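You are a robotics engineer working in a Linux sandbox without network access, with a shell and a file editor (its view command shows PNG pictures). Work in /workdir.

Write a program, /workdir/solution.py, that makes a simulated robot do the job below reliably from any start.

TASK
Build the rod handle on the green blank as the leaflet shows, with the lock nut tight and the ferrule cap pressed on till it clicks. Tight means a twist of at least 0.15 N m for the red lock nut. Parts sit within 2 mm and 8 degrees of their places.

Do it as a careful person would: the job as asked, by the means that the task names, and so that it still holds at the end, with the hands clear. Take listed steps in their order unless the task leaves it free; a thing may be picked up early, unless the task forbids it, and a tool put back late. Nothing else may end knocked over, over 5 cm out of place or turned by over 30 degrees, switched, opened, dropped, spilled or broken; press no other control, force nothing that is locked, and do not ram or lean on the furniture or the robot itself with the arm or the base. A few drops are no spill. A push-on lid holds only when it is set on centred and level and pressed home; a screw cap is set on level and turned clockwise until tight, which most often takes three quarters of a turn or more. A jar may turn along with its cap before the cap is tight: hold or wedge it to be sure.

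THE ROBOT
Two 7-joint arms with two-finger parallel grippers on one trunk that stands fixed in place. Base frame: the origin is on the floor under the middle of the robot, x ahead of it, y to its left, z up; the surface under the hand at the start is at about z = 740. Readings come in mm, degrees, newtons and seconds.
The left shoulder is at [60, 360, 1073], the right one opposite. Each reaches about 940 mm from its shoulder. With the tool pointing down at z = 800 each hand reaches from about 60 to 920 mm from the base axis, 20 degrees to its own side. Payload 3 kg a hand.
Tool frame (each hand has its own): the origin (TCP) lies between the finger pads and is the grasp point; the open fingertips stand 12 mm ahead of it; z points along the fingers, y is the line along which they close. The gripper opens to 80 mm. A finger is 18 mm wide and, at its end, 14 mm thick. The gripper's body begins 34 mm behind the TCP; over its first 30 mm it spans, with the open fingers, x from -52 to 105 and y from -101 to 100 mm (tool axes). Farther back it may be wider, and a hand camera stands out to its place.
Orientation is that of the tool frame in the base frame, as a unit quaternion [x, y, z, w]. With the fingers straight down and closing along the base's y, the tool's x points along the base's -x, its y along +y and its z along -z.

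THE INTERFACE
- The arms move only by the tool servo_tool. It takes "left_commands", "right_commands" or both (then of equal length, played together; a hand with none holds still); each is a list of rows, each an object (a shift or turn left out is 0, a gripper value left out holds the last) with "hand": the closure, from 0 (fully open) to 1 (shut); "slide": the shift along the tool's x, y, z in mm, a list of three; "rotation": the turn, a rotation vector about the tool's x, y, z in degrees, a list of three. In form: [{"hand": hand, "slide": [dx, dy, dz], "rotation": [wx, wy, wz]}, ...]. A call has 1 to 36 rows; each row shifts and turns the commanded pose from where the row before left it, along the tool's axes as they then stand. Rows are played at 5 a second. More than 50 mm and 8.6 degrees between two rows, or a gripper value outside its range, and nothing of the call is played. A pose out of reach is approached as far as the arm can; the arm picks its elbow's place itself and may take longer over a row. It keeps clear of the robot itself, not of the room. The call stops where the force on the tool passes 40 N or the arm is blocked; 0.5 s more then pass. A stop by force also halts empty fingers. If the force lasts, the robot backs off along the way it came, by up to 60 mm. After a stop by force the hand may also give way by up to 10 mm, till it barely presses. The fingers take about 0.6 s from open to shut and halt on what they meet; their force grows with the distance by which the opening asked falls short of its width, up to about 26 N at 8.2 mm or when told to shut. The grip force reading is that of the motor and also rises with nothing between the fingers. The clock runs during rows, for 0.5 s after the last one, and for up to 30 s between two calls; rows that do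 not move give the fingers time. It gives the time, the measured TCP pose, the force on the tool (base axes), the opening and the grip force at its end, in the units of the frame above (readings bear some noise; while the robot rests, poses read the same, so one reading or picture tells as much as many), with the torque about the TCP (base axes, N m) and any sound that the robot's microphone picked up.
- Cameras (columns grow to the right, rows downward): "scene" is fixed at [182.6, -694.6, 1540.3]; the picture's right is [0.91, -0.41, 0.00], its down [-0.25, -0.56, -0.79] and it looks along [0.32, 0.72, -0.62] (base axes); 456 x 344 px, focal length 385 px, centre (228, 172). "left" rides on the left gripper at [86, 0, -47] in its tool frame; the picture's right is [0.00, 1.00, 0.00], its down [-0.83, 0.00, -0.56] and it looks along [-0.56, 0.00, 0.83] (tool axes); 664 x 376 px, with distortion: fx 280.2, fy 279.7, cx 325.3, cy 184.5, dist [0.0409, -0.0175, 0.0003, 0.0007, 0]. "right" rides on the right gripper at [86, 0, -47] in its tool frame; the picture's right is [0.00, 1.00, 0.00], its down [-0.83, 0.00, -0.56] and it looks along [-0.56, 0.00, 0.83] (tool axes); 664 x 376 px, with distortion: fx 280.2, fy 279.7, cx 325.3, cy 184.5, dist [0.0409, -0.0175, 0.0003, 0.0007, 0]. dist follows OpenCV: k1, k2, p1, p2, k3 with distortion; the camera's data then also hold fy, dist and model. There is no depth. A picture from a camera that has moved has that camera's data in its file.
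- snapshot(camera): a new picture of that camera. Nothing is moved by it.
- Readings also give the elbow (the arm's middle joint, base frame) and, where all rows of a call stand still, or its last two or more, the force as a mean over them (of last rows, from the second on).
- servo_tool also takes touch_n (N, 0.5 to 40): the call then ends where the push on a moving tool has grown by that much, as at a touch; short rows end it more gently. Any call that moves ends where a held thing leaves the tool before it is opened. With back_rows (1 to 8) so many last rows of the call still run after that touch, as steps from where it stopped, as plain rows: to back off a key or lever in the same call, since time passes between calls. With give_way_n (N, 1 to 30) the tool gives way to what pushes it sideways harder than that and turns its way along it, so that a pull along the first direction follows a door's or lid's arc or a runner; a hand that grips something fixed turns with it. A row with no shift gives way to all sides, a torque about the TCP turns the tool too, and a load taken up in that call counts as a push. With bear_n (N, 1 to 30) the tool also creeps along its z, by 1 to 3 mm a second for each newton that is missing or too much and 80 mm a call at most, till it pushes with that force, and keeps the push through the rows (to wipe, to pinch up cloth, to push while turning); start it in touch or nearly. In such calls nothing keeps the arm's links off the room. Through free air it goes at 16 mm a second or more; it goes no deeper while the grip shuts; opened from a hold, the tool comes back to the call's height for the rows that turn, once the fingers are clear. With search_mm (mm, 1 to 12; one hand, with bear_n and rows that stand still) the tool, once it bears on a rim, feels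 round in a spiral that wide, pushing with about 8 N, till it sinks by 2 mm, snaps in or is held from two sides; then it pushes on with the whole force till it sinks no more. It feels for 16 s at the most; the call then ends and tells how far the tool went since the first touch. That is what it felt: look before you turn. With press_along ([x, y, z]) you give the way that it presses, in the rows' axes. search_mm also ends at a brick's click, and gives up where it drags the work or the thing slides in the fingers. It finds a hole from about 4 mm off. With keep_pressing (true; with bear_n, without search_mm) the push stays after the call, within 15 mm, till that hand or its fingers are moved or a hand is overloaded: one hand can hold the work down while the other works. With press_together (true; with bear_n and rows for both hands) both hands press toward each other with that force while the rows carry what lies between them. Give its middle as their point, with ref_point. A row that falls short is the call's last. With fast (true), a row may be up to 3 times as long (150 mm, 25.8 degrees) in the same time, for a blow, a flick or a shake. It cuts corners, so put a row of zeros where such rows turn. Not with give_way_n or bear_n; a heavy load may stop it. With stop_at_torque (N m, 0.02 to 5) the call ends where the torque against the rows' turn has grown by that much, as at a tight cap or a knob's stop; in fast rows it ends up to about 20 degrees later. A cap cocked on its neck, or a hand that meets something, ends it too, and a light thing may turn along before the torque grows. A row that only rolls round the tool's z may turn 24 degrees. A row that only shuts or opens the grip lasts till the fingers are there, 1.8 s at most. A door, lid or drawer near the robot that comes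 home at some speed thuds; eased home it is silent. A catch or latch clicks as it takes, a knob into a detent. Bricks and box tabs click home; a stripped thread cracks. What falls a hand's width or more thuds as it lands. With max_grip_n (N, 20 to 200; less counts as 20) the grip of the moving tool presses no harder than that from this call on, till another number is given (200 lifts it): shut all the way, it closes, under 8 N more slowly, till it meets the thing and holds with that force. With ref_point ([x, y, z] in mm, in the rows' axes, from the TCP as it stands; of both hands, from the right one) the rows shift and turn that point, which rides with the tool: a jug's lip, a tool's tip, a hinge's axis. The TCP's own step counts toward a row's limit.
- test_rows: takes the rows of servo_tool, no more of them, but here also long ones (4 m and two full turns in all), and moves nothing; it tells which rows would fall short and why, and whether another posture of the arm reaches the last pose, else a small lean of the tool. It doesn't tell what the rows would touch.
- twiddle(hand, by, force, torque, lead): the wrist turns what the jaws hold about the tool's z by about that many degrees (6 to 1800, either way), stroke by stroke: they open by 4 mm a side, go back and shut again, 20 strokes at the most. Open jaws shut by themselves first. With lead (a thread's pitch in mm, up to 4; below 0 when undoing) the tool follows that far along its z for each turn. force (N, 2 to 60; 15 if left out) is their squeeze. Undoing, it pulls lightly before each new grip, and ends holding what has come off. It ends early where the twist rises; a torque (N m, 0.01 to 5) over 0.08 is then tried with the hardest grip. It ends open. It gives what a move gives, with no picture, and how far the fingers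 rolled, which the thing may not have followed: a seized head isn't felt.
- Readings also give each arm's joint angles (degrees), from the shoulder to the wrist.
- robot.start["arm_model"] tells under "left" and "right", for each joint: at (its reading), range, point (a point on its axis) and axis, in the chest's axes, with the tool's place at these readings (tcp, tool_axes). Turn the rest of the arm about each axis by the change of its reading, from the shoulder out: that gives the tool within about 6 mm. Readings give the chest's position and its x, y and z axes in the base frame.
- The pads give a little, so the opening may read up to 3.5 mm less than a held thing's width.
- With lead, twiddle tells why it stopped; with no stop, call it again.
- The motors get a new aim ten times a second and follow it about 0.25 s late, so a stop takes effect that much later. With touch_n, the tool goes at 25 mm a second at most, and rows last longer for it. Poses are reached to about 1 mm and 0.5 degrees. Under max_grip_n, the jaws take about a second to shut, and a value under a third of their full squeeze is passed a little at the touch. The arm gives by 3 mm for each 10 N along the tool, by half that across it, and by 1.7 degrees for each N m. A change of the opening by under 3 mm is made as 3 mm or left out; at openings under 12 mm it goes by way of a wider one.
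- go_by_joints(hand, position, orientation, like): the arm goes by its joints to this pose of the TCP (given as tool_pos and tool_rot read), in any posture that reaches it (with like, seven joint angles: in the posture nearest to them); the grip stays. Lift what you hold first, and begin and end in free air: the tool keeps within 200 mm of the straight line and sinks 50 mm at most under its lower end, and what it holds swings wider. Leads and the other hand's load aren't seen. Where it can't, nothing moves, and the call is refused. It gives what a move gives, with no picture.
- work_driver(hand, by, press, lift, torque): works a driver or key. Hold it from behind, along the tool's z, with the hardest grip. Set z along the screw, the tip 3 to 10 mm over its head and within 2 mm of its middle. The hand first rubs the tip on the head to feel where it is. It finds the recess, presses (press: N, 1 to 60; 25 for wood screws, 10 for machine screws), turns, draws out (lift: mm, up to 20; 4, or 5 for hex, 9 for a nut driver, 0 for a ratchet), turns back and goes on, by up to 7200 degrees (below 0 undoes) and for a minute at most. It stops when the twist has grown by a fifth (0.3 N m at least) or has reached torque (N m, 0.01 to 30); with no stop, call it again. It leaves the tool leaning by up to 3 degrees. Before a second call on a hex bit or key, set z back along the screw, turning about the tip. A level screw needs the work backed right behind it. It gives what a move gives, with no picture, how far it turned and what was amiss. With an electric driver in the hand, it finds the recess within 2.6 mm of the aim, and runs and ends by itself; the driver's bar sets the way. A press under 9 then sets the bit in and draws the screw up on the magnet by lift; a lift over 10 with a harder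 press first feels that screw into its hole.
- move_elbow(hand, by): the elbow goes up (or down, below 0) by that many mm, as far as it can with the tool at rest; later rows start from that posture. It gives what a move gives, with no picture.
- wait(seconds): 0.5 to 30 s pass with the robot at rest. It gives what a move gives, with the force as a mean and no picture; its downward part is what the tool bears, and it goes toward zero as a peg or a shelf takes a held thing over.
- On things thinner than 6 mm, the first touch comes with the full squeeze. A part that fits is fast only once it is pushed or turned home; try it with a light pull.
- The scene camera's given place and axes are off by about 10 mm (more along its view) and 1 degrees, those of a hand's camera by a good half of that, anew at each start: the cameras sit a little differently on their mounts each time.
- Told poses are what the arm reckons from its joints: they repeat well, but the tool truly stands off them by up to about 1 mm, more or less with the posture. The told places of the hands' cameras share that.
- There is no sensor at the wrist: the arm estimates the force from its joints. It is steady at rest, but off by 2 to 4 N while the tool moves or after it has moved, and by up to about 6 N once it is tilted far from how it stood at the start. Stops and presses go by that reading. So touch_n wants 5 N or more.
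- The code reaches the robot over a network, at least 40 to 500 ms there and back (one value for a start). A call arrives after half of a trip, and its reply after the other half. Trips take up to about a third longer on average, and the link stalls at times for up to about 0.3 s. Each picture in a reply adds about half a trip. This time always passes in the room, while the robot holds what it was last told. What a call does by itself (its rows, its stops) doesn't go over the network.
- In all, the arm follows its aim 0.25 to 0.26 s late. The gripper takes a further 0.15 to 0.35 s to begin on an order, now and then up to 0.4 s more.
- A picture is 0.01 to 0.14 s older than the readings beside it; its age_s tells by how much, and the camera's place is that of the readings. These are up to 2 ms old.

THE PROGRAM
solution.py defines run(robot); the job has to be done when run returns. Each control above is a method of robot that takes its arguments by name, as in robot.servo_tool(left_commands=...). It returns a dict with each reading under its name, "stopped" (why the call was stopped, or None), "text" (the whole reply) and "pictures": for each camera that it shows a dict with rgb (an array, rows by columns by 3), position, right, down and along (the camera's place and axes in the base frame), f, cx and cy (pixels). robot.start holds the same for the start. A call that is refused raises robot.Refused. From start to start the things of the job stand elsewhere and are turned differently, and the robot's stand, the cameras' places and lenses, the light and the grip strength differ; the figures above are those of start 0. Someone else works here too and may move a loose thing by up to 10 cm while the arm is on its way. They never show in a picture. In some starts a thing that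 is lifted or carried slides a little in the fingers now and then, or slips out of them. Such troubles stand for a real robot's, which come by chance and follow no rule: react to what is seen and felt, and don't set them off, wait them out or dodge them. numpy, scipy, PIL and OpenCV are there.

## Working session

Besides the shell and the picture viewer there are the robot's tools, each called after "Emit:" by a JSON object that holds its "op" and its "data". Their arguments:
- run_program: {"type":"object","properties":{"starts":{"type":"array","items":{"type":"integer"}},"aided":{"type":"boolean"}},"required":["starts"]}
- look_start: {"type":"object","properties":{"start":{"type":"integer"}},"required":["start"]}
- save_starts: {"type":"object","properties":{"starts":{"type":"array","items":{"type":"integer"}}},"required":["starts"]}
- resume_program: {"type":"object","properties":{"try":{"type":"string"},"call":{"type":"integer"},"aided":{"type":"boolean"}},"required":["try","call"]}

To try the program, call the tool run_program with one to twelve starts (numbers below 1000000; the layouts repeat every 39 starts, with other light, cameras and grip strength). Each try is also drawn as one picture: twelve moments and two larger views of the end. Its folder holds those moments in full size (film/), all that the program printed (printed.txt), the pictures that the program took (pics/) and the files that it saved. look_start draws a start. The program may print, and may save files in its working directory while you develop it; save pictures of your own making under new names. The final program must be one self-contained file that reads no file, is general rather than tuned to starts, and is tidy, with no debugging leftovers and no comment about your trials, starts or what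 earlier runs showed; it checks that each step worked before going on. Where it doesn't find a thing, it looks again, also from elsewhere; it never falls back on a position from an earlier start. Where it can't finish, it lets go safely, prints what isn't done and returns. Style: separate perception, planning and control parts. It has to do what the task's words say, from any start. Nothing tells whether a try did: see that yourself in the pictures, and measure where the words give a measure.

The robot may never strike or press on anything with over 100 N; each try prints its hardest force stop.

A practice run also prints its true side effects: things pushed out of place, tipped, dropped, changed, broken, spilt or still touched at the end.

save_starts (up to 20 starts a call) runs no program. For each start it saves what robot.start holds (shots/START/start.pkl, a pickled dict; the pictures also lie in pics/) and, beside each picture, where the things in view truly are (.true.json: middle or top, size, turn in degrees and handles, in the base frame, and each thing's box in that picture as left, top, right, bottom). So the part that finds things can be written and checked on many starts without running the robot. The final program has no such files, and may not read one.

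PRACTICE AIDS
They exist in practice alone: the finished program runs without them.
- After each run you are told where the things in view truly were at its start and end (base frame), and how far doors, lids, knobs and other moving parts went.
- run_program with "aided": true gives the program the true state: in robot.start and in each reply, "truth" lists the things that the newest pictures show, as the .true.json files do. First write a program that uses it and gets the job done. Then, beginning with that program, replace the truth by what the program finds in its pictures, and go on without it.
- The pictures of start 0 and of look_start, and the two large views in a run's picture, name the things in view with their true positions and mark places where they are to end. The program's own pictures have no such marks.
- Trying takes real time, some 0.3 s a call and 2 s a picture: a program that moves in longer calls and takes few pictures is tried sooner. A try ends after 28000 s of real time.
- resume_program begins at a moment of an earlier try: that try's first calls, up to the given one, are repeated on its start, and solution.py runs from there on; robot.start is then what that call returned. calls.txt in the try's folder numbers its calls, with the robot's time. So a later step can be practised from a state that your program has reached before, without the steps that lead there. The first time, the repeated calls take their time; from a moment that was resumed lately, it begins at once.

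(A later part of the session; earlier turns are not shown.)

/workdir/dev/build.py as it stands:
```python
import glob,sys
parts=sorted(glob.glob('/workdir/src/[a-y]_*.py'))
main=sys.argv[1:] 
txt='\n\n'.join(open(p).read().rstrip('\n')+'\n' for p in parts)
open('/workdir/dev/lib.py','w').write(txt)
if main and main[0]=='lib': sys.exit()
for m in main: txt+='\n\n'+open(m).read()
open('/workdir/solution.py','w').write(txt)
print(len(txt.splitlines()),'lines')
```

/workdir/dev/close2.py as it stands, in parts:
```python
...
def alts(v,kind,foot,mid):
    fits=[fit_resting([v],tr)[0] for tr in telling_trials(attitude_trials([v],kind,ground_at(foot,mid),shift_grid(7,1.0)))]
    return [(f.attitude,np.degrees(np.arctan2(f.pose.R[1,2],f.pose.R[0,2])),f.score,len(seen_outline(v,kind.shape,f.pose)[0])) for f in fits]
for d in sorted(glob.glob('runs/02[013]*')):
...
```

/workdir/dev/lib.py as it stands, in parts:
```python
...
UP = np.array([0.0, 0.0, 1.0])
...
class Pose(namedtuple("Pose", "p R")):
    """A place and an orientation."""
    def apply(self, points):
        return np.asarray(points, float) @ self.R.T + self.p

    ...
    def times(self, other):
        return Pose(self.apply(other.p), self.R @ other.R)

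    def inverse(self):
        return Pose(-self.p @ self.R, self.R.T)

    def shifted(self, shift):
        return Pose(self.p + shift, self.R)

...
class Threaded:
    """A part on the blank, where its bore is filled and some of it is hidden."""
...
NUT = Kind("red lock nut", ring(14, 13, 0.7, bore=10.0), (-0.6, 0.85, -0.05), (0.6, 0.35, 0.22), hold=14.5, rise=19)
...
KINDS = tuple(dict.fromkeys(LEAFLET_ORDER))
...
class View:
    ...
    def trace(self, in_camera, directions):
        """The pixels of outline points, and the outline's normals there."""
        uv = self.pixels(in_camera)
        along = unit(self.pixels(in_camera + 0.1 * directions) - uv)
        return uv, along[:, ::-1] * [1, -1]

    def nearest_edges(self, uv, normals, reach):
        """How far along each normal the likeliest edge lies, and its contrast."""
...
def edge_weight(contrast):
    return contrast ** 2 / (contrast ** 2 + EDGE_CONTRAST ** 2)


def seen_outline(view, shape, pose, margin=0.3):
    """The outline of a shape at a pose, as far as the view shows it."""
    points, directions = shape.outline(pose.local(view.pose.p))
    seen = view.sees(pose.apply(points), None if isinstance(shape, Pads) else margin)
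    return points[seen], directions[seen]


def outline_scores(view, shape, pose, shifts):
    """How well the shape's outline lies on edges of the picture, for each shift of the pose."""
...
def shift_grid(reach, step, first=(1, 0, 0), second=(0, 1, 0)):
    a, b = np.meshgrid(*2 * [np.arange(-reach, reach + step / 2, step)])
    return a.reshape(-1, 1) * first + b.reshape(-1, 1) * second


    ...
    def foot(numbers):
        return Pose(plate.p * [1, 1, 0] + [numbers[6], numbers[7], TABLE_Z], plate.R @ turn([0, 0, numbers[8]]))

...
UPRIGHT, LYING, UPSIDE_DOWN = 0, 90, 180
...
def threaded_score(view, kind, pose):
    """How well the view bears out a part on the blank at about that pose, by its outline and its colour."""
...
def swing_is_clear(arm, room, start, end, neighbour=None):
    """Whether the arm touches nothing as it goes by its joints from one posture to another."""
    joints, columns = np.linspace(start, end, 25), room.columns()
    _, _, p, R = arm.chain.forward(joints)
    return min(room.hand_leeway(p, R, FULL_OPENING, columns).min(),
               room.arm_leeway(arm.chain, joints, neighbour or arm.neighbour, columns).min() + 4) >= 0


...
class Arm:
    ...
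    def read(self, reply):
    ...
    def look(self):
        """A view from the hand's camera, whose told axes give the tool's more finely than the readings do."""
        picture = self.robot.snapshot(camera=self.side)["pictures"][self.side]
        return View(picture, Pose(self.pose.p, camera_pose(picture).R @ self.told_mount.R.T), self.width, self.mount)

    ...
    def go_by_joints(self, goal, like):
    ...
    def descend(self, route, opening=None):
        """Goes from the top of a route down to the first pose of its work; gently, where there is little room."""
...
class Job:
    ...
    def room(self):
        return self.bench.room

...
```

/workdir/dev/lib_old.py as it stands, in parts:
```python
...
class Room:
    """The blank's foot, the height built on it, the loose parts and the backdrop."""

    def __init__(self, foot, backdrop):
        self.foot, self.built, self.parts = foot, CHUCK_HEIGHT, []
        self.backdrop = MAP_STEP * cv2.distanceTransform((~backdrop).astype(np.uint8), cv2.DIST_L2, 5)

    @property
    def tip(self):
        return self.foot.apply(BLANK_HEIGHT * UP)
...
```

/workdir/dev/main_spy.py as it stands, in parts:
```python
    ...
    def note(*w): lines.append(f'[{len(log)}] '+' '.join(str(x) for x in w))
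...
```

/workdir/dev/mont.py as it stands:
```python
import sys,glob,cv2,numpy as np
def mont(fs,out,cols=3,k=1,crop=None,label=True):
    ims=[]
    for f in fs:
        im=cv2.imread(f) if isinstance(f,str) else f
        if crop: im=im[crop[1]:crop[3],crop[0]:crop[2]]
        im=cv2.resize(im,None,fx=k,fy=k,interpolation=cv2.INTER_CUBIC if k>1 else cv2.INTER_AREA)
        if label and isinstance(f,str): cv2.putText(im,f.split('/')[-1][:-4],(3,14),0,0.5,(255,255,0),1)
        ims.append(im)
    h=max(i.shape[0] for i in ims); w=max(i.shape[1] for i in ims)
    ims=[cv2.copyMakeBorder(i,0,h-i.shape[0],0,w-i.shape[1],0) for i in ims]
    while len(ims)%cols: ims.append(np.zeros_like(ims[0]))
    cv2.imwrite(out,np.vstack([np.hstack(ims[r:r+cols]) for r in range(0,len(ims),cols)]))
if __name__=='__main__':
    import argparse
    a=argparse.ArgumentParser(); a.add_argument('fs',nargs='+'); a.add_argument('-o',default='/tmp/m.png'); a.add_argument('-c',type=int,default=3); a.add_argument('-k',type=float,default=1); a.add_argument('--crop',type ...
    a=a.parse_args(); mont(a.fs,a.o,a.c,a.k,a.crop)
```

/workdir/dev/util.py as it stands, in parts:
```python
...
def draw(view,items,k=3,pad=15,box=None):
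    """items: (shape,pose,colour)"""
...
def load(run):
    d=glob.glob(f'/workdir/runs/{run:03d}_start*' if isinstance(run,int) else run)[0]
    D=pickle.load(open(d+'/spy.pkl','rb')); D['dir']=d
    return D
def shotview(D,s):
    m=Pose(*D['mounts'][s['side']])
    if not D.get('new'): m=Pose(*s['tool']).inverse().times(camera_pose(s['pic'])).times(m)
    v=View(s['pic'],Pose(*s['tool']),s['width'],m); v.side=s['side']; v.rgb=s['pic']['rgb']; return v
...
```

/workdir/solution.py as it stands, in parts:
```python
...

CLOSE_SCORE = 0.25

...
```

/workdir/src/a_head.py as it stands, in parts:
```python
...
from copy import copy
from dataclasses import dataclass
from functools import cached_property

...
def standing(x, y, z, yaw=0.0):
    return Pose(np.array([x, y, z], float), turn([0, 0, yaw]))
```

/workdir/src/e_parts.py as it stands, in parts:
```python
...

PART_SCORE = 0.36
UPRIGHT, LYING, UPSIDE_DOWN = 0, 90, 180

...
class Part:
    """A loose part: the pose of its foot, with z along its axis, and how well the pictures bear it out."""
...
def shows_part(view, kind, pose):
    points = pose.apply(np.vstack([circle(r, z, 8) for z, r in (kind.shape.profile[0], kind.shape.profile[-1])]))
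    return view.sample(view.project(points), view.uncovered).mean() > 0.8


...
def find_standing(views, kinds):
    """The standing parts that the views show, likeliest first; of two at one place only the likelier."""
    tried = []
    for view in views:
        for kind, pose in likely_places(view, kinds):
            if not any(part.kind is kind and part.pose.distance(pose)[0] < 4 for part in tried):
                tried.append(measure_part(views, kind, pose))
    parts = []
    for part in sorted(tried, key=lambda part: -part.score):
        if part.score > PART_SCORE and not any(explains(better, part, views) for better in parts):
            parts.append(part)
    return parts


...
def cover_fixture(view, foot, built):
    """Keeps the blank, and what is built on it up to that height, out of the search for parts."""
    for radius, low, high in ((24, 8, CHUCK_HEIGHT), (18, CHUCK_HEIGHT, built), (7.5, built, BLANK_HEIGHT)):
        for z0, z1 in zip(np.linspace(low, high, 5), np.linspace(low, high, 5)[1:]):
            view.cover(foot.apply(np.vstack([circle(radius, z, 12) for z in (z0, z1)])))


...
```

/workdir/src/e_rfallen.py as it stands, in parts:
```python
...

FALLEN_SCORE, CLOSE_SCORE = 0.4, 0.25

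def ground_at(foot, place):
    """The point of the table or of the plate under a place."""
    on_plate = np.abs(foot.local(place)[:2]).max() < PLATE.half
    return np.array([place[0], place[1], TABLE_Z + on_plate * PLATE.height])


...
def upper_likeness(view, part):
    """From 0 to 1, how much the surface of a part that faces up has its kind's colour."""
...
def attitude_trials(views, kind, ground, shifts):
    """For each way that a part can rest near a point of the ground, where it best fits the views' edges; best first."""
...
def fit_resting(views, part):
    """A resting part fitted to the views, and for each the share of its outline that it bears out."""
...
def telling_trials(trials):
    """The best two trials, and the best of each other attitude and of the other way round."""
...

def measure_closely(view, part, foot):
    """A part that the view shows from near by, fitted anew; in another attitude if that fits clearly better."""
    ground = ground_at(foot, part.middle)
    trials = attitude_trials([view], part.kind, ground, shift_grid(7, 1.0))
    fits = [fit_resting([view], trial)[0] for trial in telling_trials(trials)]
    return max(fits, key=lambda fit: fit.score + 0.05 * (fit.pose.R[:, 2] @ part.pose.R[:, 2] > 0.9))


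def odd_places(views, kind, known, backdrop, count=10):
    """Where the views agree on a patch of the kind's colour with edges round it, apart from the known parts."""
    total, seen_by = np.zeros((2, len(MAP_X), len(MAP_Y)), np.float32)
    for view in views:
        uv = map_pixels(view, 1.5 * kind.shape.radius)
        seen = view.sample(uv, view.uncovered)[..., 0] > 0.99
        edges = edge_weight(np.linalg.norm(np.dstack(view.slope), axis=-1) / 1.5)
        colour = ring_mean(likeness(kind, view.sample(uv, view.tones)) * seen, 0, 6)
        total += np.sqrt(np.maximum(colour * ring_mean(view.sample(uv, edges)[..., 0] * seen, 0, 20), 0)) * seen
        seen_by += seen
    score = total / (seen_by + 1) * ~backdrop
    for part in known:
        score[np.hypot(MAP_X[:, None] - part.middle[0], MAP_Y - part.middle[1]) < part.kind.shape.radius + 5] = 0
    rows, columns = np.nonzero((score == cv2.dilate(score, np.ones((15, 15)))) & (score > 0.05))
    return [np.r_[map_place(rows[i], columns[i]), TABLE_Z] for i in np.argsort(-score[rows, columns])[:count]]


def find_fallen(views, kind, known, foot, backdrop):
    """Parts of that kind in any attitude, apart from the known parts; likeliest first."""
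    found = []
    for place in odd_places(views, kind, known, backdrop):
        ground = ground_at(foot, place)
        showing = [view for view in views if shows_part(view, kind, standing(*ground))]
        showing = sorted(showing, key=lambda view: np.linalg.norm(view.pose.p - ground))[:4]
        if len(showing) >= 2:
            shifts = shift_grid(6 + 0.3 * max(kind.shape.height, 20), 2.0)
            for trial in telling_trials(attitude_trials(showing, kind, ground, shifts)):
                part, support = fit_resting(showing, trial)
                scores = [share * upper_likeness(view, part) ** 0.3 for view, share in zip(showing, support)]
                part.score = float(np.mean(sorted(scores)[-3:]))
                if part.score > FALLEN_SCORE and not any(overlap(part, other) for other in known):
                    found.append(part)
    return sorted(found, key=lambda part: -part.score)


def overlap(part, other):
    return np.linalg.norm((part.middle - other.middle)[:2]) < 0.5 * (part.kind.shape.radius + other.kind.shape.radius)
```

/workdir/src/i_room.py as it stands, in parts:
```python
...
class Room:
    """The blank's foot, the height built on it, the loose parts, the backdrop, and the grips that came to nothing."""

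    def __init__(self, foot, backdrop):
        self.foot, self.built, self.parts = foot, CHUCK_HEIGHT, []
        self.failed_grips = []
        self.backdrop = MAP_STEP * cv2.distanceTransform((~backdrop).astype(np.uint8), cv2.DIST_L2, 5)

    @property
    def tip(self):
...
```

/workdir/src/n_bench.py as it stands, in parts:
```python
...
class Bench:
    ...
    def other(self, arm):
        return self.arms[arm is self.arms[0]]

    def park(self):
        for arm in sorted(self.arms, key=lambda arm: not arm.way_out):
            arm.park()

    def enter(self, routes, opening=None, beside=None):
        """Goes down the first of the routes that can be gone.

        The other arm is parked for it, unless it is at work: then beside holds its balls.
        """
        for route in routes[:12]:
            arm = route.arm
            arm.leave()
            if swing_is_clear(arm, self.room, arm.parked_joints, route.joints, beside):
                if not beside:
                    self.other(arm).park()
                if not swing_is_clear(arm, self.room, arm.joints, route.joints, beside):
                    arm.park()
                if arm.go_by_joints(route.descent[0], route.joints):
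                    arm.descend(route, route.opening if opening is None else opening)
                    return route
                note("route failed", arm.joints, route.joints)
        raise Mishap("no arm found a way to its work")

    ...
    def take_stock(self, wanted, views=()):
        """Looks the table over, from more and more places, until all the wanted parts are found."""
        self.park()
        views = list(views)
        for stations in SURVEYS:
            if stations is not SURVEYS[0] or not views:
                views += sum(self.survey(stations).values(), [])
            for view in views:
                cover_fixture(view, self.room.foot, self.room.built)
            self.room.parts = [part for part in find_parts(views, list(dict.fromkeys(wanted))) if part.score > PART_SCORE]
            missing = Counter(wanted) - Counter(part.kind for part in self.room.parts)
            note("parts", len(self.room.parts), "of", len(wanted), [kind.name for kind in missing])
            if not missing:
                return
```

View /tmp/m.png

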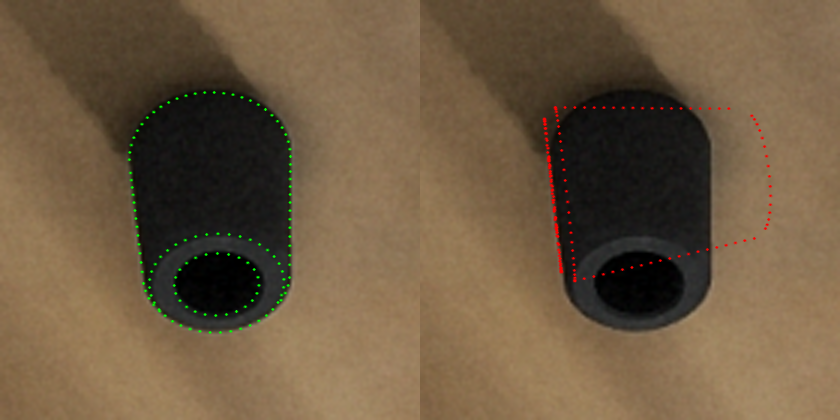

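```bash
cd /workdir; python3 - <<'E'
import re
p='src/e_rfallen.py'; s=open(p).read()
old=s[s.index('def measure_closely'):s.index('def odd_places')]
new='''def merit(view, part):
    """How well a fit explains a close view: by the length of its outline that lies on edges, and by that share."""
    points, directions = seen_outline(view, part.kind.shape, part.pose)
    if len(points) < 12:
        return 0.0
    in_camera = view.pose.inverse().times(part.pose)
    uv, normals = view.trace(in_camera.apply(points), directions @ in_camera.R.T)
    _, apart = np.unique(np.round(uv / 4), axis=0, return_index=True)
    offsets, contrast = view.nearest_edges(uv[apart], normals[apart], 1.5)
    return np.sum(edge_weight(contrast) * np.exp(-0.5 * (offsets / 0.6) ** 2)) / np.sqrt(len(apart))


def measure_closely(view, part, foot):
    """A part that the view shows from near by, fitted anew; upright unless another attitude fits clearly better."""
    trials = attitude_trials([view], part.kind, ground_at(foot, part.middle), shift_grid(7, 1.0))
    fits = [fit_resting([view], trial)[0] for trial in telling_trials(trials)]
    return max(fits, key=lambda fit: merit(view, fit) * (1.2 if fit.attitude == UPRIGHT else 1.0))


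'''
open(p,'w').write(s.replace(old,new))
E
python3 dev/build.py lib; sed -i 's/f.score,len(seen_outline(v,kind.shape,f.pose)\[0\]))/f.score,merit(v,f))/' dev/close2.py; dev/py dev/close2.py; cat > /tmp/ev.py <<'E'
from util import *
rows=pickle.load(open('/tmp/rows.pkl','rb'))
M=[]
for d,k,t,y,A in rows:
    if t==0 and 'start17' not in d:
        m=lambda a:a[3]
        M.append((round(max(m(a) for a in A if a[0]==0)/max(m(a) for a in A if a[0]!=0),2),k,d[9:]))
print([(float(a),b,c) for a,b,c in sorted(M)[:16]])
for d,k,t,y,A in rows:
    if t>0: print(d[9:],k,t,y,[(a[0],round(a[1]) if a[0]==90 else '',float(round(a[3],1))) for a in sorted(A,key=lambda a:-a[3])[:4]])
E
dev/py /tmp/ev.py
```

```text
[(0.91, 'butt', '5'), (0.95, 'butt', '10'), (0.97, 'butt', '6'), (0.97, 'check', '32'), (0.98, 'butt', '13'), (1.0, 'butt', '43'), (1.01, 'butt', '3'), (1.02, 'butt', '32'), (1.05, 'butt', '26'), (1.05, 'butt', '8'), (1.06, 'butt', '62'), (1.07, 'butt', '9'), (1.08, 'butt', '40'), (1.09, 'butt', '11'), (1.09, 'cap', '69'), (1.09, 'check', '69')]
40 pale 90 -150.0 [(90, 120, 6.4), (90, 119, 6.2), (90, -1, 2.0), (0, '', 1.9)]
40 pale 90 -150.0 [(90, 120, 6.4), (90, 130, 3.3), (0, '', 2.3), (90, 27, 2.0)]
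40 trim 90 75.0 [(90, 167, 5.5), (90, -6, 2.8), (90, 106, 2.3), (0, '', 2.1)]
40 seat 94 34.0 [(180, '', 0.7), (90, 91, 0.7), (90, 180, 0.7), (0, '', 0.6)]
40 seat 94 34.0 [(180, '', 0.8), (90, -76, 0.7), (0, '', 0.7), (90, 89, 0.6)]
40 grip 96 75.0 [(90, 165, 5.2), (90, 179, 3.4), (90, 3, 2.8), (180, '', 2.5)]
40 grip 96 75.0 [(90, 164, 5.7), (90, -91, 3.0), (90, 44, 2.6), (90, 109, 2.5)]
40 nut 90 77.0 [(90, -12, 6.2), (90, 168, 6.0), (0, '', 2.7), (90, 58, 2.2)]
40 nut 90 77.0 [(90, 167, 6.2), (90, -13, 5.4), (0, '', 3.0), (90, 154, 2.9)]
40 seat 94 -95.0 [(90, -2, 4.3), (90, -14, 2.9), (90, 167, 2.7), (90, -89, 2.1)]
40 seat 94 -95.0 [(90, -3, 4.9), (90, -13, 2.8), (90, 165, 2.6), (0, '', 2.3)]
69 butt 90 60.0 [(90, 150, 5.8), (90, -30, 4.8), (0, '', 2.1), (90, -120, 2.1)]
69 butt 90 60.0 [(90, 150, 6.2), (90, -29, 5.8), (90, 64, 2.5), (180, '', 2.3)]
69 dark 90 -45.0 [(90, 45, 7.0), (90, 44, 6.4), (0, '', 3.4), (90, 166, 3.1)]
69 dark 90 -45.0 [(90, 45, 6.2), (90, 57, 3.0), (0, '', 2.5), (90, 120, 2.4)]
69 pale 180 -129.0 [(0, '', 6.5), (90, 49, 3.0), (90, 100, 2.5), (90, 167, 2.1)]
69 pale 180 -129.0 [(0, '', 6.2), (90, 119, 2.3), (90, 61, 2.0), (90, 0, 2.0)]
69 seat 94 -127.0 [(90, -35, 6.9), (90, 133, 3.7), (90, -44, 3.3), (90, -103, 2.9)]
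69 seat 94 -127.0 [(90, -29, 4.0), (90, -44, 3.5), (90, 136, 2.9), (180, '', 2.8)]
69 hood 90 165.0 [(90, 73, 3.7), (90, 149, 2.6), (90, 63, 2.2), (0, '', 2.1)]
69 hood 90 165.0 [(90, 74, 6.4), (0, '', 2.8), (90, 163, 2.4), (90, 2, 2.0)]
69 check 180 13.0 [(180, '', 5.7), (0, '', 3.6), (90, -33, 3.4), (90, 150, 3.2)]
69 check 180 13.0 [(180, '', 5.4), (0, '', 3.1), (90, 2, 2.5), (90, -122, 2.3)]
```

```bash
cd /workdir; cat > /tmp/ev.py <<'E'
from util import *
H=Counter()
for d in sorted(glob.glob('runs/02[01]*')):
    D=load(d)
    for n,k,r in D['log']:
        if r.get('heard'): H[r['heard']]+=1
    for s in D['shots']:
        if s['tag']=='tighten_nut':
            v=shotview(D,s); foot=Pose(*D['feet'][s['side']]); lifts=np.arange(-4,10.1,0.5)
            pose=foot.shifted((s['built']-NUT.rise)*UP)
            sc=outline_scores(v,NUT.shape,pose,lifts[:,None]*UP); sc2=outline_scores(v,Threaded(NUT.shape),pose,lifts[:,None]*UP)
            print(d,lifts[sc.argmax()],lifts[sc2.argmax()],np.round(100*sc2).astype(int)); im=draw(v,[(Threaded(NUT.shape),pose,(0,255,0))],1,box=(0,0,664,376))
print(H); cv2.imwrite('/tmp/m.png',im)
E
dev/py /tmp/ev.py; grep -h "twists\|press\|holder" runs/021*/notes.txt | cut -c1-220
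```

```text
runs/020_start10 5.5 5.5 [41 40 43 47 51 50 51 51 48 49 49 45 43 45 52 57 62 65 67 72 71 63 57 56 48 43 41 38 37]
runs/020_start10 6.0 6.5 [23 26 29 37 45 48 47 40 40 32 27 24 23 25 26 28 32 39 45 55 66 67 56 48 33 25 23 23 24]
runs/020_start10 1.0 1.0 [31 30 31 33 39 51 55 56 57 57 60 52 44 37 34 35 32 37 37 37 36 35 30 29 29 27 27 25 23]
runs/020_start11 6.0 7.0 [40 34 36 42 43 44 45 45 45 44 43 40 38 35 39 44 49 52 59 64 67 65 68 66 55 48 40 36 35]
runs/020_start11 4.5 5.0 [27 31 42 43 41 40 39 32 31 34 32 31 34 41 51 62 72 77 77 75 63 52 42 33 29 28 26 25 26]
runs/020_start11 5.0 -3.0 [56 58 60 59 59 59 59 57 52 49 49 46 45 45 42 43 47 48 48 46 44 45 45 46 46 46 44 44 45]
runs/020_start12 3.5 3.0 [57 57 55 53 49 45 44 43 46 54 59 63 67 71 74 73 64 60 57 52 44 39 37 36 36 35 33 35 35]
runs/020_start12 6.0 6.0 [25 28 37 46 45 45 44 42 38 36 36 38 36 36 37 39 44 50 61 71 72 61 52 44 34 30 26 24 22]
runs/020_start12 -0.5 -0.5 [32 35 49 51 54 52 56 62 57 51 46 39 36 33 32 32 31 31 29 27 27 28 29 27 26 26 29 33 33]
runs/020_start13 5.0 4.5 [46 45 44 45 45 46 47 46 44 47 49 51 55 58 59 63 69 71 71 65 58 51 43 37 33 31 31 30 30]
runs/020_start13 5.5 5.5 [22 23 29 40 41 43 40 33 28 32 38 40 40 36 39 48 55 60 72 75 70 60 52 44 36 32 31 27 29]
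runs/020_start13 9.5 8.0 [27 24 26 25 26 22 23 27 27 23 23 25 28 29 32 34 32 29 33 33 34 33 35 36 37 34 36 36 34]
runs/020_start14 6.0 5.0 [48 49 50 50 50 46 41 39 42 44 42 41 43 48 52 58 66 74 77 73 70 58 53 46 41 39 40 41 38]
runs/020_start14 7.0 7.5 [45 33 27 25 24 28 35 45 45 45 45 44 40 39 40 40 41 43 49 54 60 68 73 74 65 54 41 33 30]
runs/020_start14 2.0 3.0 [33 34 32 32 34 34 34 34 39 41 45 53 56 55 56 47 42 40 39 37 34 34 39 36 38 38 37 34 32]
runs/020_start5 6.0 6.0 [44 42 42 48 54 56 57 57 57 51 41 39 40 43 50 55 56 60 66 71 75 74 65 58 52 48 44 40 38]
runs/020_start5 6.5 6.0 [24 25 30 41 44 43 44 41 37 38 37 40 39 41 41 44 50 55 62 68 73 71 58 49 41 33 30 27 26]
runs/020_start5 -1.5 -1.0 [40 40 41 46 49 63 63 61 56 58 57 46 47 45 41 42 41 42 43 44 44 46 46 42 43 42 41 38 39]
runs/020_start6 6.0 6.0 [41 43 48 53 53 53 53 51 47 46 45 45 44 48 54 57 60 65 69 72 73 68 62 54 50 43 39 36 35]
runs/020_start6 6.5 6.5 [35 29 33 32 38 50 54 52 51 44 35 28 21 20 24 25 26 32 41 51 60 72 71 58 46 34 23 21 20]
runs/020_start6 -0.5 0.5 [29 33 34 36 40 41 49 61 62 64 63 56 48 48 41 40 40 38 38 40 38 41 40 38 41 39 39 37 34]
runs/020_start8 -4.0 0.5 [35 33 32 31 31 30 31 35 38 40 37 32 27 26 24 21 20 18 16 15 13 14 13 13 13 12 13 11 10]
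runs/020_start8 -0.5 -1.0 [23 24 24 25 33 34 37 36 33 26 24 21 17 14 11  9  7  3  3  3  3  3  3  3  3  3  3  3  3]
runs/020_start8 0.5 -0.5 [29 26 25 26 26 29 37 42 40 34 26 23 21 19 16 14 13 14 16 16 17 17 19 21 18 15 12 10  9]
runs/021_start21 -1.5 -2.0 [42 43 47 60 61 61 58 55 45 40 39 43 39 38 39 39 39 39 39 37 38 37 38 37 36 37 37 36 34]
runs/021_start26 -1.0 -1.0 [36 41 53 59 59 58 60 57 53 49 48 40 36 37 37 35 35 32 32 31 32 32 30 27 29 33 33 30 29]
runs/021_start32 -1.0 -1.0 [33 36 42 55 58 59 66 59 56 50 41 36 35 35 32 29 29 26 25 22 22 24 22 21 20 20 21 25 25]
runs/021_start36 6.5 -0.5 [38 37 37 41 42 51 67 67 64 54 61 43 40 41 37 40 40 39 39 41 43 42 44 46 43 43 43 44 43]
runs/021_start9 0.5 0.5 [33 31 35 38 46 54 54 53 52 59 58 50 43 38 34 33 33 31 28 30 31 29 28 28 29 30 31 33 32]
Counter({'thud': 114, 'snap': 13, 'thud, thud': 4})
[269] holder left 25.9
[365] twists [  0.  -7.   6.  -8.  -1. -12.  -1.   2.  -4.  -2.  -5. -11.  -2.   1.  -1.   1.  -2.  24.   5.   4.  20.  22.   5.  30.]
[436] press 14 [ 615.7  -79.6 1028.8] None None
[437] press 22 [ 615.4  -79.8 1027.9] snap None
[256] holder right 26.3
[356] twists [-1.  5.  0. -1.  1.  5.  7.  1. -3. -0.  1.  2. -8. -4. -2.  2.  5.  4. 18. 10. 14. 14. 12. 20. 16.]
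[426] press 14 [ 615.3   70.2 1029.7] None None
[427] press 22 [ 615.    70.2 1028.6] snap None
[266] holder left 25.7
[350] twists [-5.  1.  2.  1. 12. 13.  1.  2.  1.  6. -0.  7. -6.  1.  4.  3.  1.  0. 31. 22. 22.]
[421] press 14 [ 713.5   20.2 1029.2] None None
[422] press 22 [ 713.5   20.2 1028.2] snap None
[256] holder right 25.7
[336] twists [ -1.   2.   2.   2. -10.   1.   3.  -4.  -4.  -1.   0.  -2.  -2.  -1.   7.  -2.  -5.  20.  18.  33.]
[406] press 14 [ 665.  -129.4 1029.9] None None
[407] press 22 [ 664.8 -129.3 1029.1] snap None
[279] holder right 25.8
[359] twists [-2. -2. -2.  2.  2. -1.  6. -1. -2.  0. -2.  4.  2. -2. -1. -2. -6. 26. 25. 40.]
[431] press 14 [ 714.9   69.7 1030.2] snap None
```

View /tmp/m.png

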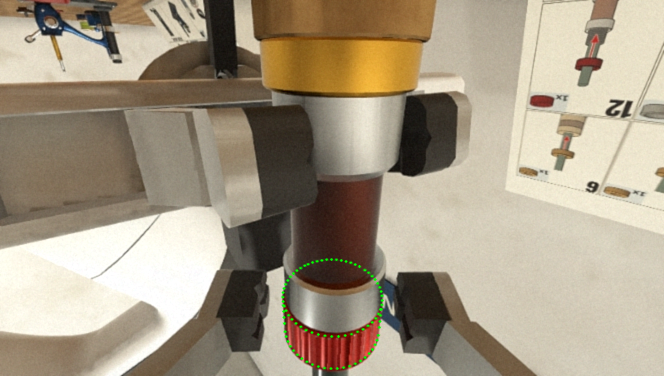

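```bash
cd /workdir; cat > /tmp/ev.py <<'E'
from util import *
for d in sorted(glob.glob('runs/02[1]*')):
    D=load(d)
    for s in D['shots']:
        if s['tag']=='inspect' and s['loc'].get('kind')==NUT.name:
            v=shotview(D,s); foot=Pose(*D['feet'][s['side']]); lifts=np.arange(-4,10.1,0.5)
            pose=foot.shifted((s['built'])*UP)
            sc2=outline_scores(v,Threaded(NUT.shape),pose,lifts[:,None]*UP)
            print(d,lifts[sc2.argmax()],np.round(100*sc2).astype(int)); 
        if s['tag']=='tighten_nut':
            side=s['side']; o='left' if side=='right' else 'right'
            L=D['log'][s['call']-29:s['call']-1]
            print('   grip',[(r[side+'_grasp_force'],r[o+'_grasp_force']) for n,k,r in L if r[side+'_width']<30][-2:])
            print('   T',np.array([[r[side+'_torque'][2] for n,k,r in L],[r[o+'_torque'][2] for n,k,r in L]]))
E
dev/py /tmp/ev.py
```

```text
runs/021_start21 3.5 [60 59 58 52 46 51 55 58 61 63 69 73 79 85 88 89 88 84 78 79 82 77 70 62 56 55 52 46 42]
   grip [(21.8, 22.0), (22.0, 21.8)]
   T [[ 0.1   0.39  0.12 -0.26 -0.16  0.18  0.23 -0.12 -0.1   0.12  0.12 -0.02  0.11  0.16 -0.03 -0.07 -0.02  0.4   0.16  0.02 -0.03  0.3   0.17 -0.03 -0.22  0.34 -0.03 -0.06]
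 [ 0.47  0.3   0.51  0.56  0.54  0.41  0.56  0.58  0.6   0.5   0.59  0.61  0.55  0.32  0.54  0.54  0.48  0.19  0.39  0.34  0.23  0.49  0.46  0.47  0.63  0.08  0.3   0.32]]
runs/021_start26 5.0 [73 74 72 68 63 59 56 56 59 64 66 68 68 69 72 83 89 92 92 90 86 77 79 82 80 74 68 60 56]
   grip [(22.1, 22.0), (21.2, 22.4)]
   T [[ 0.3   0.54  0.43  0.07  0.05  0.5   0.35  0.2   0.22  0.4   0.32  0.18  0.19  0.4   0.29  0.3   0.31  0.58  0.48  0.24  0.21  0.61  0.41  0.08  0.03  0.57  0.41  0.22]
 [-0.09 -0.24  0.01  0.01  0.02 -0.26 -0.2  -0.32 -0.33 -0.35 -0.15 -0.16 -0.2  -0.39 -0.23 -0.21 -0.24 -0.2  -0.07 -0.27 -0.18 -0.37 -0.16 -0.18 -0.17 -0.23 -0.07  0.13]]
runs/021_start32 7.0 [62 64 66 64 62 61 61 62 65 65 66 66 68 69 69 70 76 82 86 89 88 91 91 89 82 73 64 57 53]
   grip [(26.3, 39.3), (26.3, 39.0)]
   T [[ 0.73  0.56  0.46  0.85  0.8   0.62  0.61  0.64  0.67  0.65  0.65  0.77  0.83  0.51  0.54  0.67  0.71  0.88  0.51  0.7   0.73  0.71  0.43  0.78  0.92  0.89  0.67  0.73]
 [ 0.08  0.14  0.12  0.14  0.16  0.08  0.13  0.12  0.09  0.2   0.22  0.24  0.24 -0.11 -0.07  0.05  0.03 -0.04  0.2   0.2   0.22 -0.1   0.06  0.03 -0.04 -0.23 -0.01 -0.01]]
runs/021_start36 7.0 [69 69 66 62 58 54 48 56 61 63 66 68 67 72 79 82 86 89 89 82 81 89 89 81 73 66 59 55 53]
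   grip [(26.5, 41.7), (25.0, 41.6)]
   T [[ 0.11 -0.01  0.   -0.1  -0.06 -0.12 -0.16  0.22  0.19 -0.11 -0.06  0.1   0.05 -0.02 -0.03  0.03  0.01  0.1  -0.15  0.17  0.13  0.14 -0.06  0.29  0.28  0.21 -0.1   0.2 ]
 [-0.12 -0.06 -0.06 -0.2  -0.22 -0.14 -0.04 -0.08 -0.11 -0.09 -0.09 -0.14 -0.16 -0.04 -0.15 -0.06 -0.04 -0.48 -0.33  0.   -0.05 -0.3  -0.14 -0.18 -0.2  -0.43 -0.08 -0.07]]
runs/021_start9 4.5 [74 74 72 69 67 62 55 62 68 70 71 72 74 77 81 88 91 92 89 84 78 81 87 87 79 70 61 57 55]
   grip [(32.8, 32.8), (33.3, 32.8)]
   T [[ 0.06 -0.11 -0.11  0.19  0.19 -0.05 -0.07  0.11  0.13 -0.12 -0.1  -0.01 -0.02  0.04  0.07  0.08  0.04  0.05 -0.18  0.14  0.18  0.16 -0.08 -0.01  0.03  0.29 -0.05  0.26]
 [-0.02  0.05  0.01  0.06  0.09  0.14  0.11  0.13  0.13  0.2   0.18  0.19  0.16 -0.02 -0.1   0.02  0.02 -0.19  0.09  0.1   0.08 -0.12  0.14  0.11  0.12 -0.36  0.1   0.06]]
```

```bash
cd /workdir; python3 - <<'E'
import re
def sub(p,old,new,count=1):
    s=open(p).read(); assert old in s,(p,old); open(p,'w').write(s.replace(old,new,count))

# ---- perception
sub('src/e_parts.py','PART_SCORE = 0.36\n','FAINT_SCORE, SURE_SCORE = 0.3, 0.38\n')
sub('src/e_parts.py','if part.score > PART_SCORE and not any(explains','if part.score > FAINT_SCORE and not any(explains')
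sub('src/e_rfallen.py','FALLEN_SCORE, CLOSE_SCORE = 0.4, 0.25','CLOSE_SCORE = 0.25')
sub('src/e_rfallen.py','''def measure_closely(view, part, foot):
    """A part that the view shows from near by, fitted anew; upright unless another attitude fits clearly better."""''','''def measure_closely(view, part, foot, doubt):
    """A part that the view shows from near by, fitted anew; upright unless another attitude fits by that factor better."""''')
sub('src/e_rfallen.py','(1.2 if fit.attitude == UPRIGHT else 1.0)','(doubt if fit.attitude == UPRIGHT else 1.0)')
s=open('src/e_rfallen.py').read()
s=s[:s.index('def find_fallen')]+'''def find_fallen(views, kind, known, foot, backdrop):
    """What may be parts of that kind in any attitude, apart from the known parts."""
    for place in odd_places(views, kind, known, backdrop):
        ground = ground_at(foot, place)
        showing = [view for view in views if shows_part(view, kind, standing(*ground))]
        showing = sorted(showing, key=lambda view: np.linalg.norm(view.pose.p - ground))[:4]
        if len(showing) >= 2:
            shifts = shift_grid(6 + 0.3 * max(kind.shape.height, 20), 2.0)
            for trial in telling_trials(attitude_trials(showing, kind, ground, shifts)):
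                part, support = fit_resting(showing, trial)
                scores = [share * upper_likeness(view, part) ** 0.3 for view, share in zip(showing, support)]
                if not any(overlap(part, other) for other in known):
                    yield Part(kind, part.pose, 0.78 * float(np.mean(sorted(scores)[-3:])))


def overlap(part, other):
    return np.linalg.norm((part.middle - other.middle)[:2]) < 0.5 * (part.kind.shape.radius + other.kind.shape.radius)


def lacking(wanted, parts):
    """Those of the wanted kinds for which the parts hold no sure find."""
    return Counter(wanted) - Counter(part.kind for part in parts if part.score > SURE_SCORE)


def likeliest(finds, wanted, absent):
    """The likeliest finds, no more than are wanted; those count less that were not there on a closer look."""
    finds = [replace(find, score=find.score * 0.7 ** sum(other.kind is find.kind and overlap(find, other) for other in absent))
             for find in finds]
    parts = []
    for find in sorted(finds, key=lambda find: -find.score):
        more_wanted = sum(part.kind is find.kind for part in parts) < wanted.count(find.kind)
        if more_wanted and find.score > FAINT_SCORE and not any(overlap(find, part) for part in parts):
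            parts.append(find)
    return parts


def find_parts(views, wanted, foot, backdrop, absent):
    """The loose parts of the wanted kinds; where standing ones are lacking, fallen ones are looked for."""
    finds = find_standing(views, [kind for kind in KINDS if kind in wanted])
    known = [part for part in likeliest(finds, wanted, absent) if part.score > SURE_SCORE]
    for kind in lacking(wanted, known):
        finds += find_fallen(views, kind, known, foot, backdrop)
    return likeliest(finds, wanted, absent)
'''
open('src/e_rfallen.py','w').write(s)
sub('src/a_head.py','from dataclasses import dataclass\n','from dataclasses import dataclass, replace\n')

# ---- room
sub('src/i_room.py','''    """The blank's foot, the height built on it, the loose parts, the backdrop, and the grips that came to nothing."""''',
'''    """The blank's foot, the height built on it, the loose parts and the backdrop."""''')
sub('src/i_room.py','''        self.failed_grips = []
''','''        self.absent, self.failed_grips = [], []  # finds and grips that came to nothing
''')

# ---- bench
sub('src/n_bench.py','''            self.room.parts = [part for part in find_parts(views, list(dict.fromkeys(wanted))) if part.score > PART_SCORE]
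            missing = Counter(wanted) - Counter(part.kind for part in self.room.parts)
            note("parts", len(self.room.parts), "of", len(wanted), [kind.name for kind in missing])
            if not missing:
                return
''','''            room.parts = find_parts(views, wanted, room.foot, room.backdrop == 0, room.absent)
            note("parts", len(room.parts), "of", len(wanted), [kind.name for kind in lacking(wanted, room.parts)], [(p.kind.name, p.attitude, p.middle, round(p.score, 2)) for p in room.parts if p.attitude or p.score < 0.45])
            if not lacking(wanted, room.parts):
                return
''')
sub('src/n_bench.py','''        views = list(views)
''','''        room, views = self.room, list(views)
''')
sub('src/n_bench.py','cover_fixture(view, self.room.foot, self.room.built)','cover_fixture(view, room.foot, room.built)')
sub('src/n_bench.py','''                if not swing_is_clear(arm, self.room, arm.joints, route.joints, beside):
                    arm.park()
                if arm.go_by_joints(route.descent[0], route.joints):
                    arm.descend(route, route.opening if opening is None else opening)
                    return route
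                note("route failed", arm.joints, route.joints)
''','''                direct = swing_is_clear(arm, self.room, arm.joints, route.joints, beside)
                if (direct and arm.go_to_top(route)) or (arm.park() and arm.go_to_top(route)):
                    arm.descend(route, route.opening if opening is None else opening)
                    return route
                note("route failed", arm.joints, route.joints)
''')
E
cat > /tmp/ev.py <<'E'
from util import *
for d in sorted(glob.glob('runs/02[1]*')):
    D=load(d)
    for s in D['shots']:
        if s['tag']=='inspect' and s['loc'].get('kind')==NUT.name:
            v=shotview(D,s); foot=Pose(*D['feet'][s['side']])
            print(d,[round(threaded_score(v,NUT,foot.shifted((s['built']+l)*UP)),2) for l in (0,6)])
F=[]
for d in sorted(glob.glob('runs/02[013]*')+glob.glob('runs/018*')):
    D=load(d); F.append(max(max(r.get('left_grasp_force',0),r.get('right_grasp_force',0)) for n,k,r in D['log']))
print(sorted(F))
E
python3 dev/build.py lib; dev/py /tmp/ev.py; grep -h "route failed" runs/02[13]*/notes.txt
```

```text
runs/021_start21 [np.float64(0.6), np.float64(0.83)]
runs/021_start26 [np.float64(0.62), np.float64(1.04)]
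runs/021_start32 [np.float64(0.67), np.float64(1.02)]
runs/021_start36 [np.float64(0.65), np.float64(0.98)]
runs/021_start9 [np.float64(0.71), np.float64(1.01)]
[0.2, 15.7, 20.2, 21.7, 22.2, 22.2, 22.8, 22.8, 22.8, 24.0, 24.5, 24.6, 25.0, 26.6, 27.2, 27.6, 30.6, 31.7, 33.6, 34.5, 35.8, 36.7, 39.5, 39.6, 41.7, 42.6, 42.7, 45.7]
[74] route failed [  45.3   42.6  -39.5   60.9   25.4   84.4 -123.6] [-21.   32.1   1.5  74.   48.4 126.4  50.7]
[74] route failed [  45.3   42.6  -39.5   60.9   25.4   84.4 -123.6] [  6.3  38.3 -40.5  71.7  64.9 138.6  42.8]
[74] route failed [  45.3   42.6  -39.5   60.9   25.4   84.4 -123.6] [-50.9  39.4  45.9  76.4  31.  115.9  62.1]
[74] route failed [  45.3   42.6  -39.5   60.9   25.4   84.4 -123.6] [-22.4  22.2   0.4  89.9  54.7 113.3  53.7]
[74] route failed [  45.3   42.6  -39.5   60.9   25.4   84.4 -123.6] [ 11.3  28.3 -43.2  88.4  67.6 124.9  48. ]
[74] route failed [  45.3   42.6  -39.5   60.9   25.4   84.4 -123.6] [-58.9  28.9  46.8  91.7  40.5 102.5  62. ]
[74] route failed [  45.3   42.6  -39.5   60.9   25.4   84.4 -123.6] [-22.4  13.   -0.7 103.8  61.6 100.2  56.5]
[74] route failed [  45.3   42.6  -39.5   60.9   25.4   84.4 -123.6] [-21.1   4.4  -1.4 115.8  69.2  86.3  59.1]
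[74] route failed [  45.3   42.6  -39.5   60.9   25.4   84.4 -123.6] [-18.7  43.9   2.6  53.9  43.1 140.6  48.1]
[74] route failed [  45.3   42.6  -39.5   60.9   25.4   84.4 -123.6] [-14.   44.7   1.1  50.8  31.9 149.7  34.8]
[74] route failed [  45.3   42.6  -39.5   60.9   25.4   84.4 -123.6] [ 16.6  17.8 -45.5 102.9  70.1 109.   53.2]
[74] route failed [  45.3   42.6  -39.5   60.9   25.4   84.4 -123.6] [-64.1  17.6  46.6 104.8  52.5  91.7  61. ]
```

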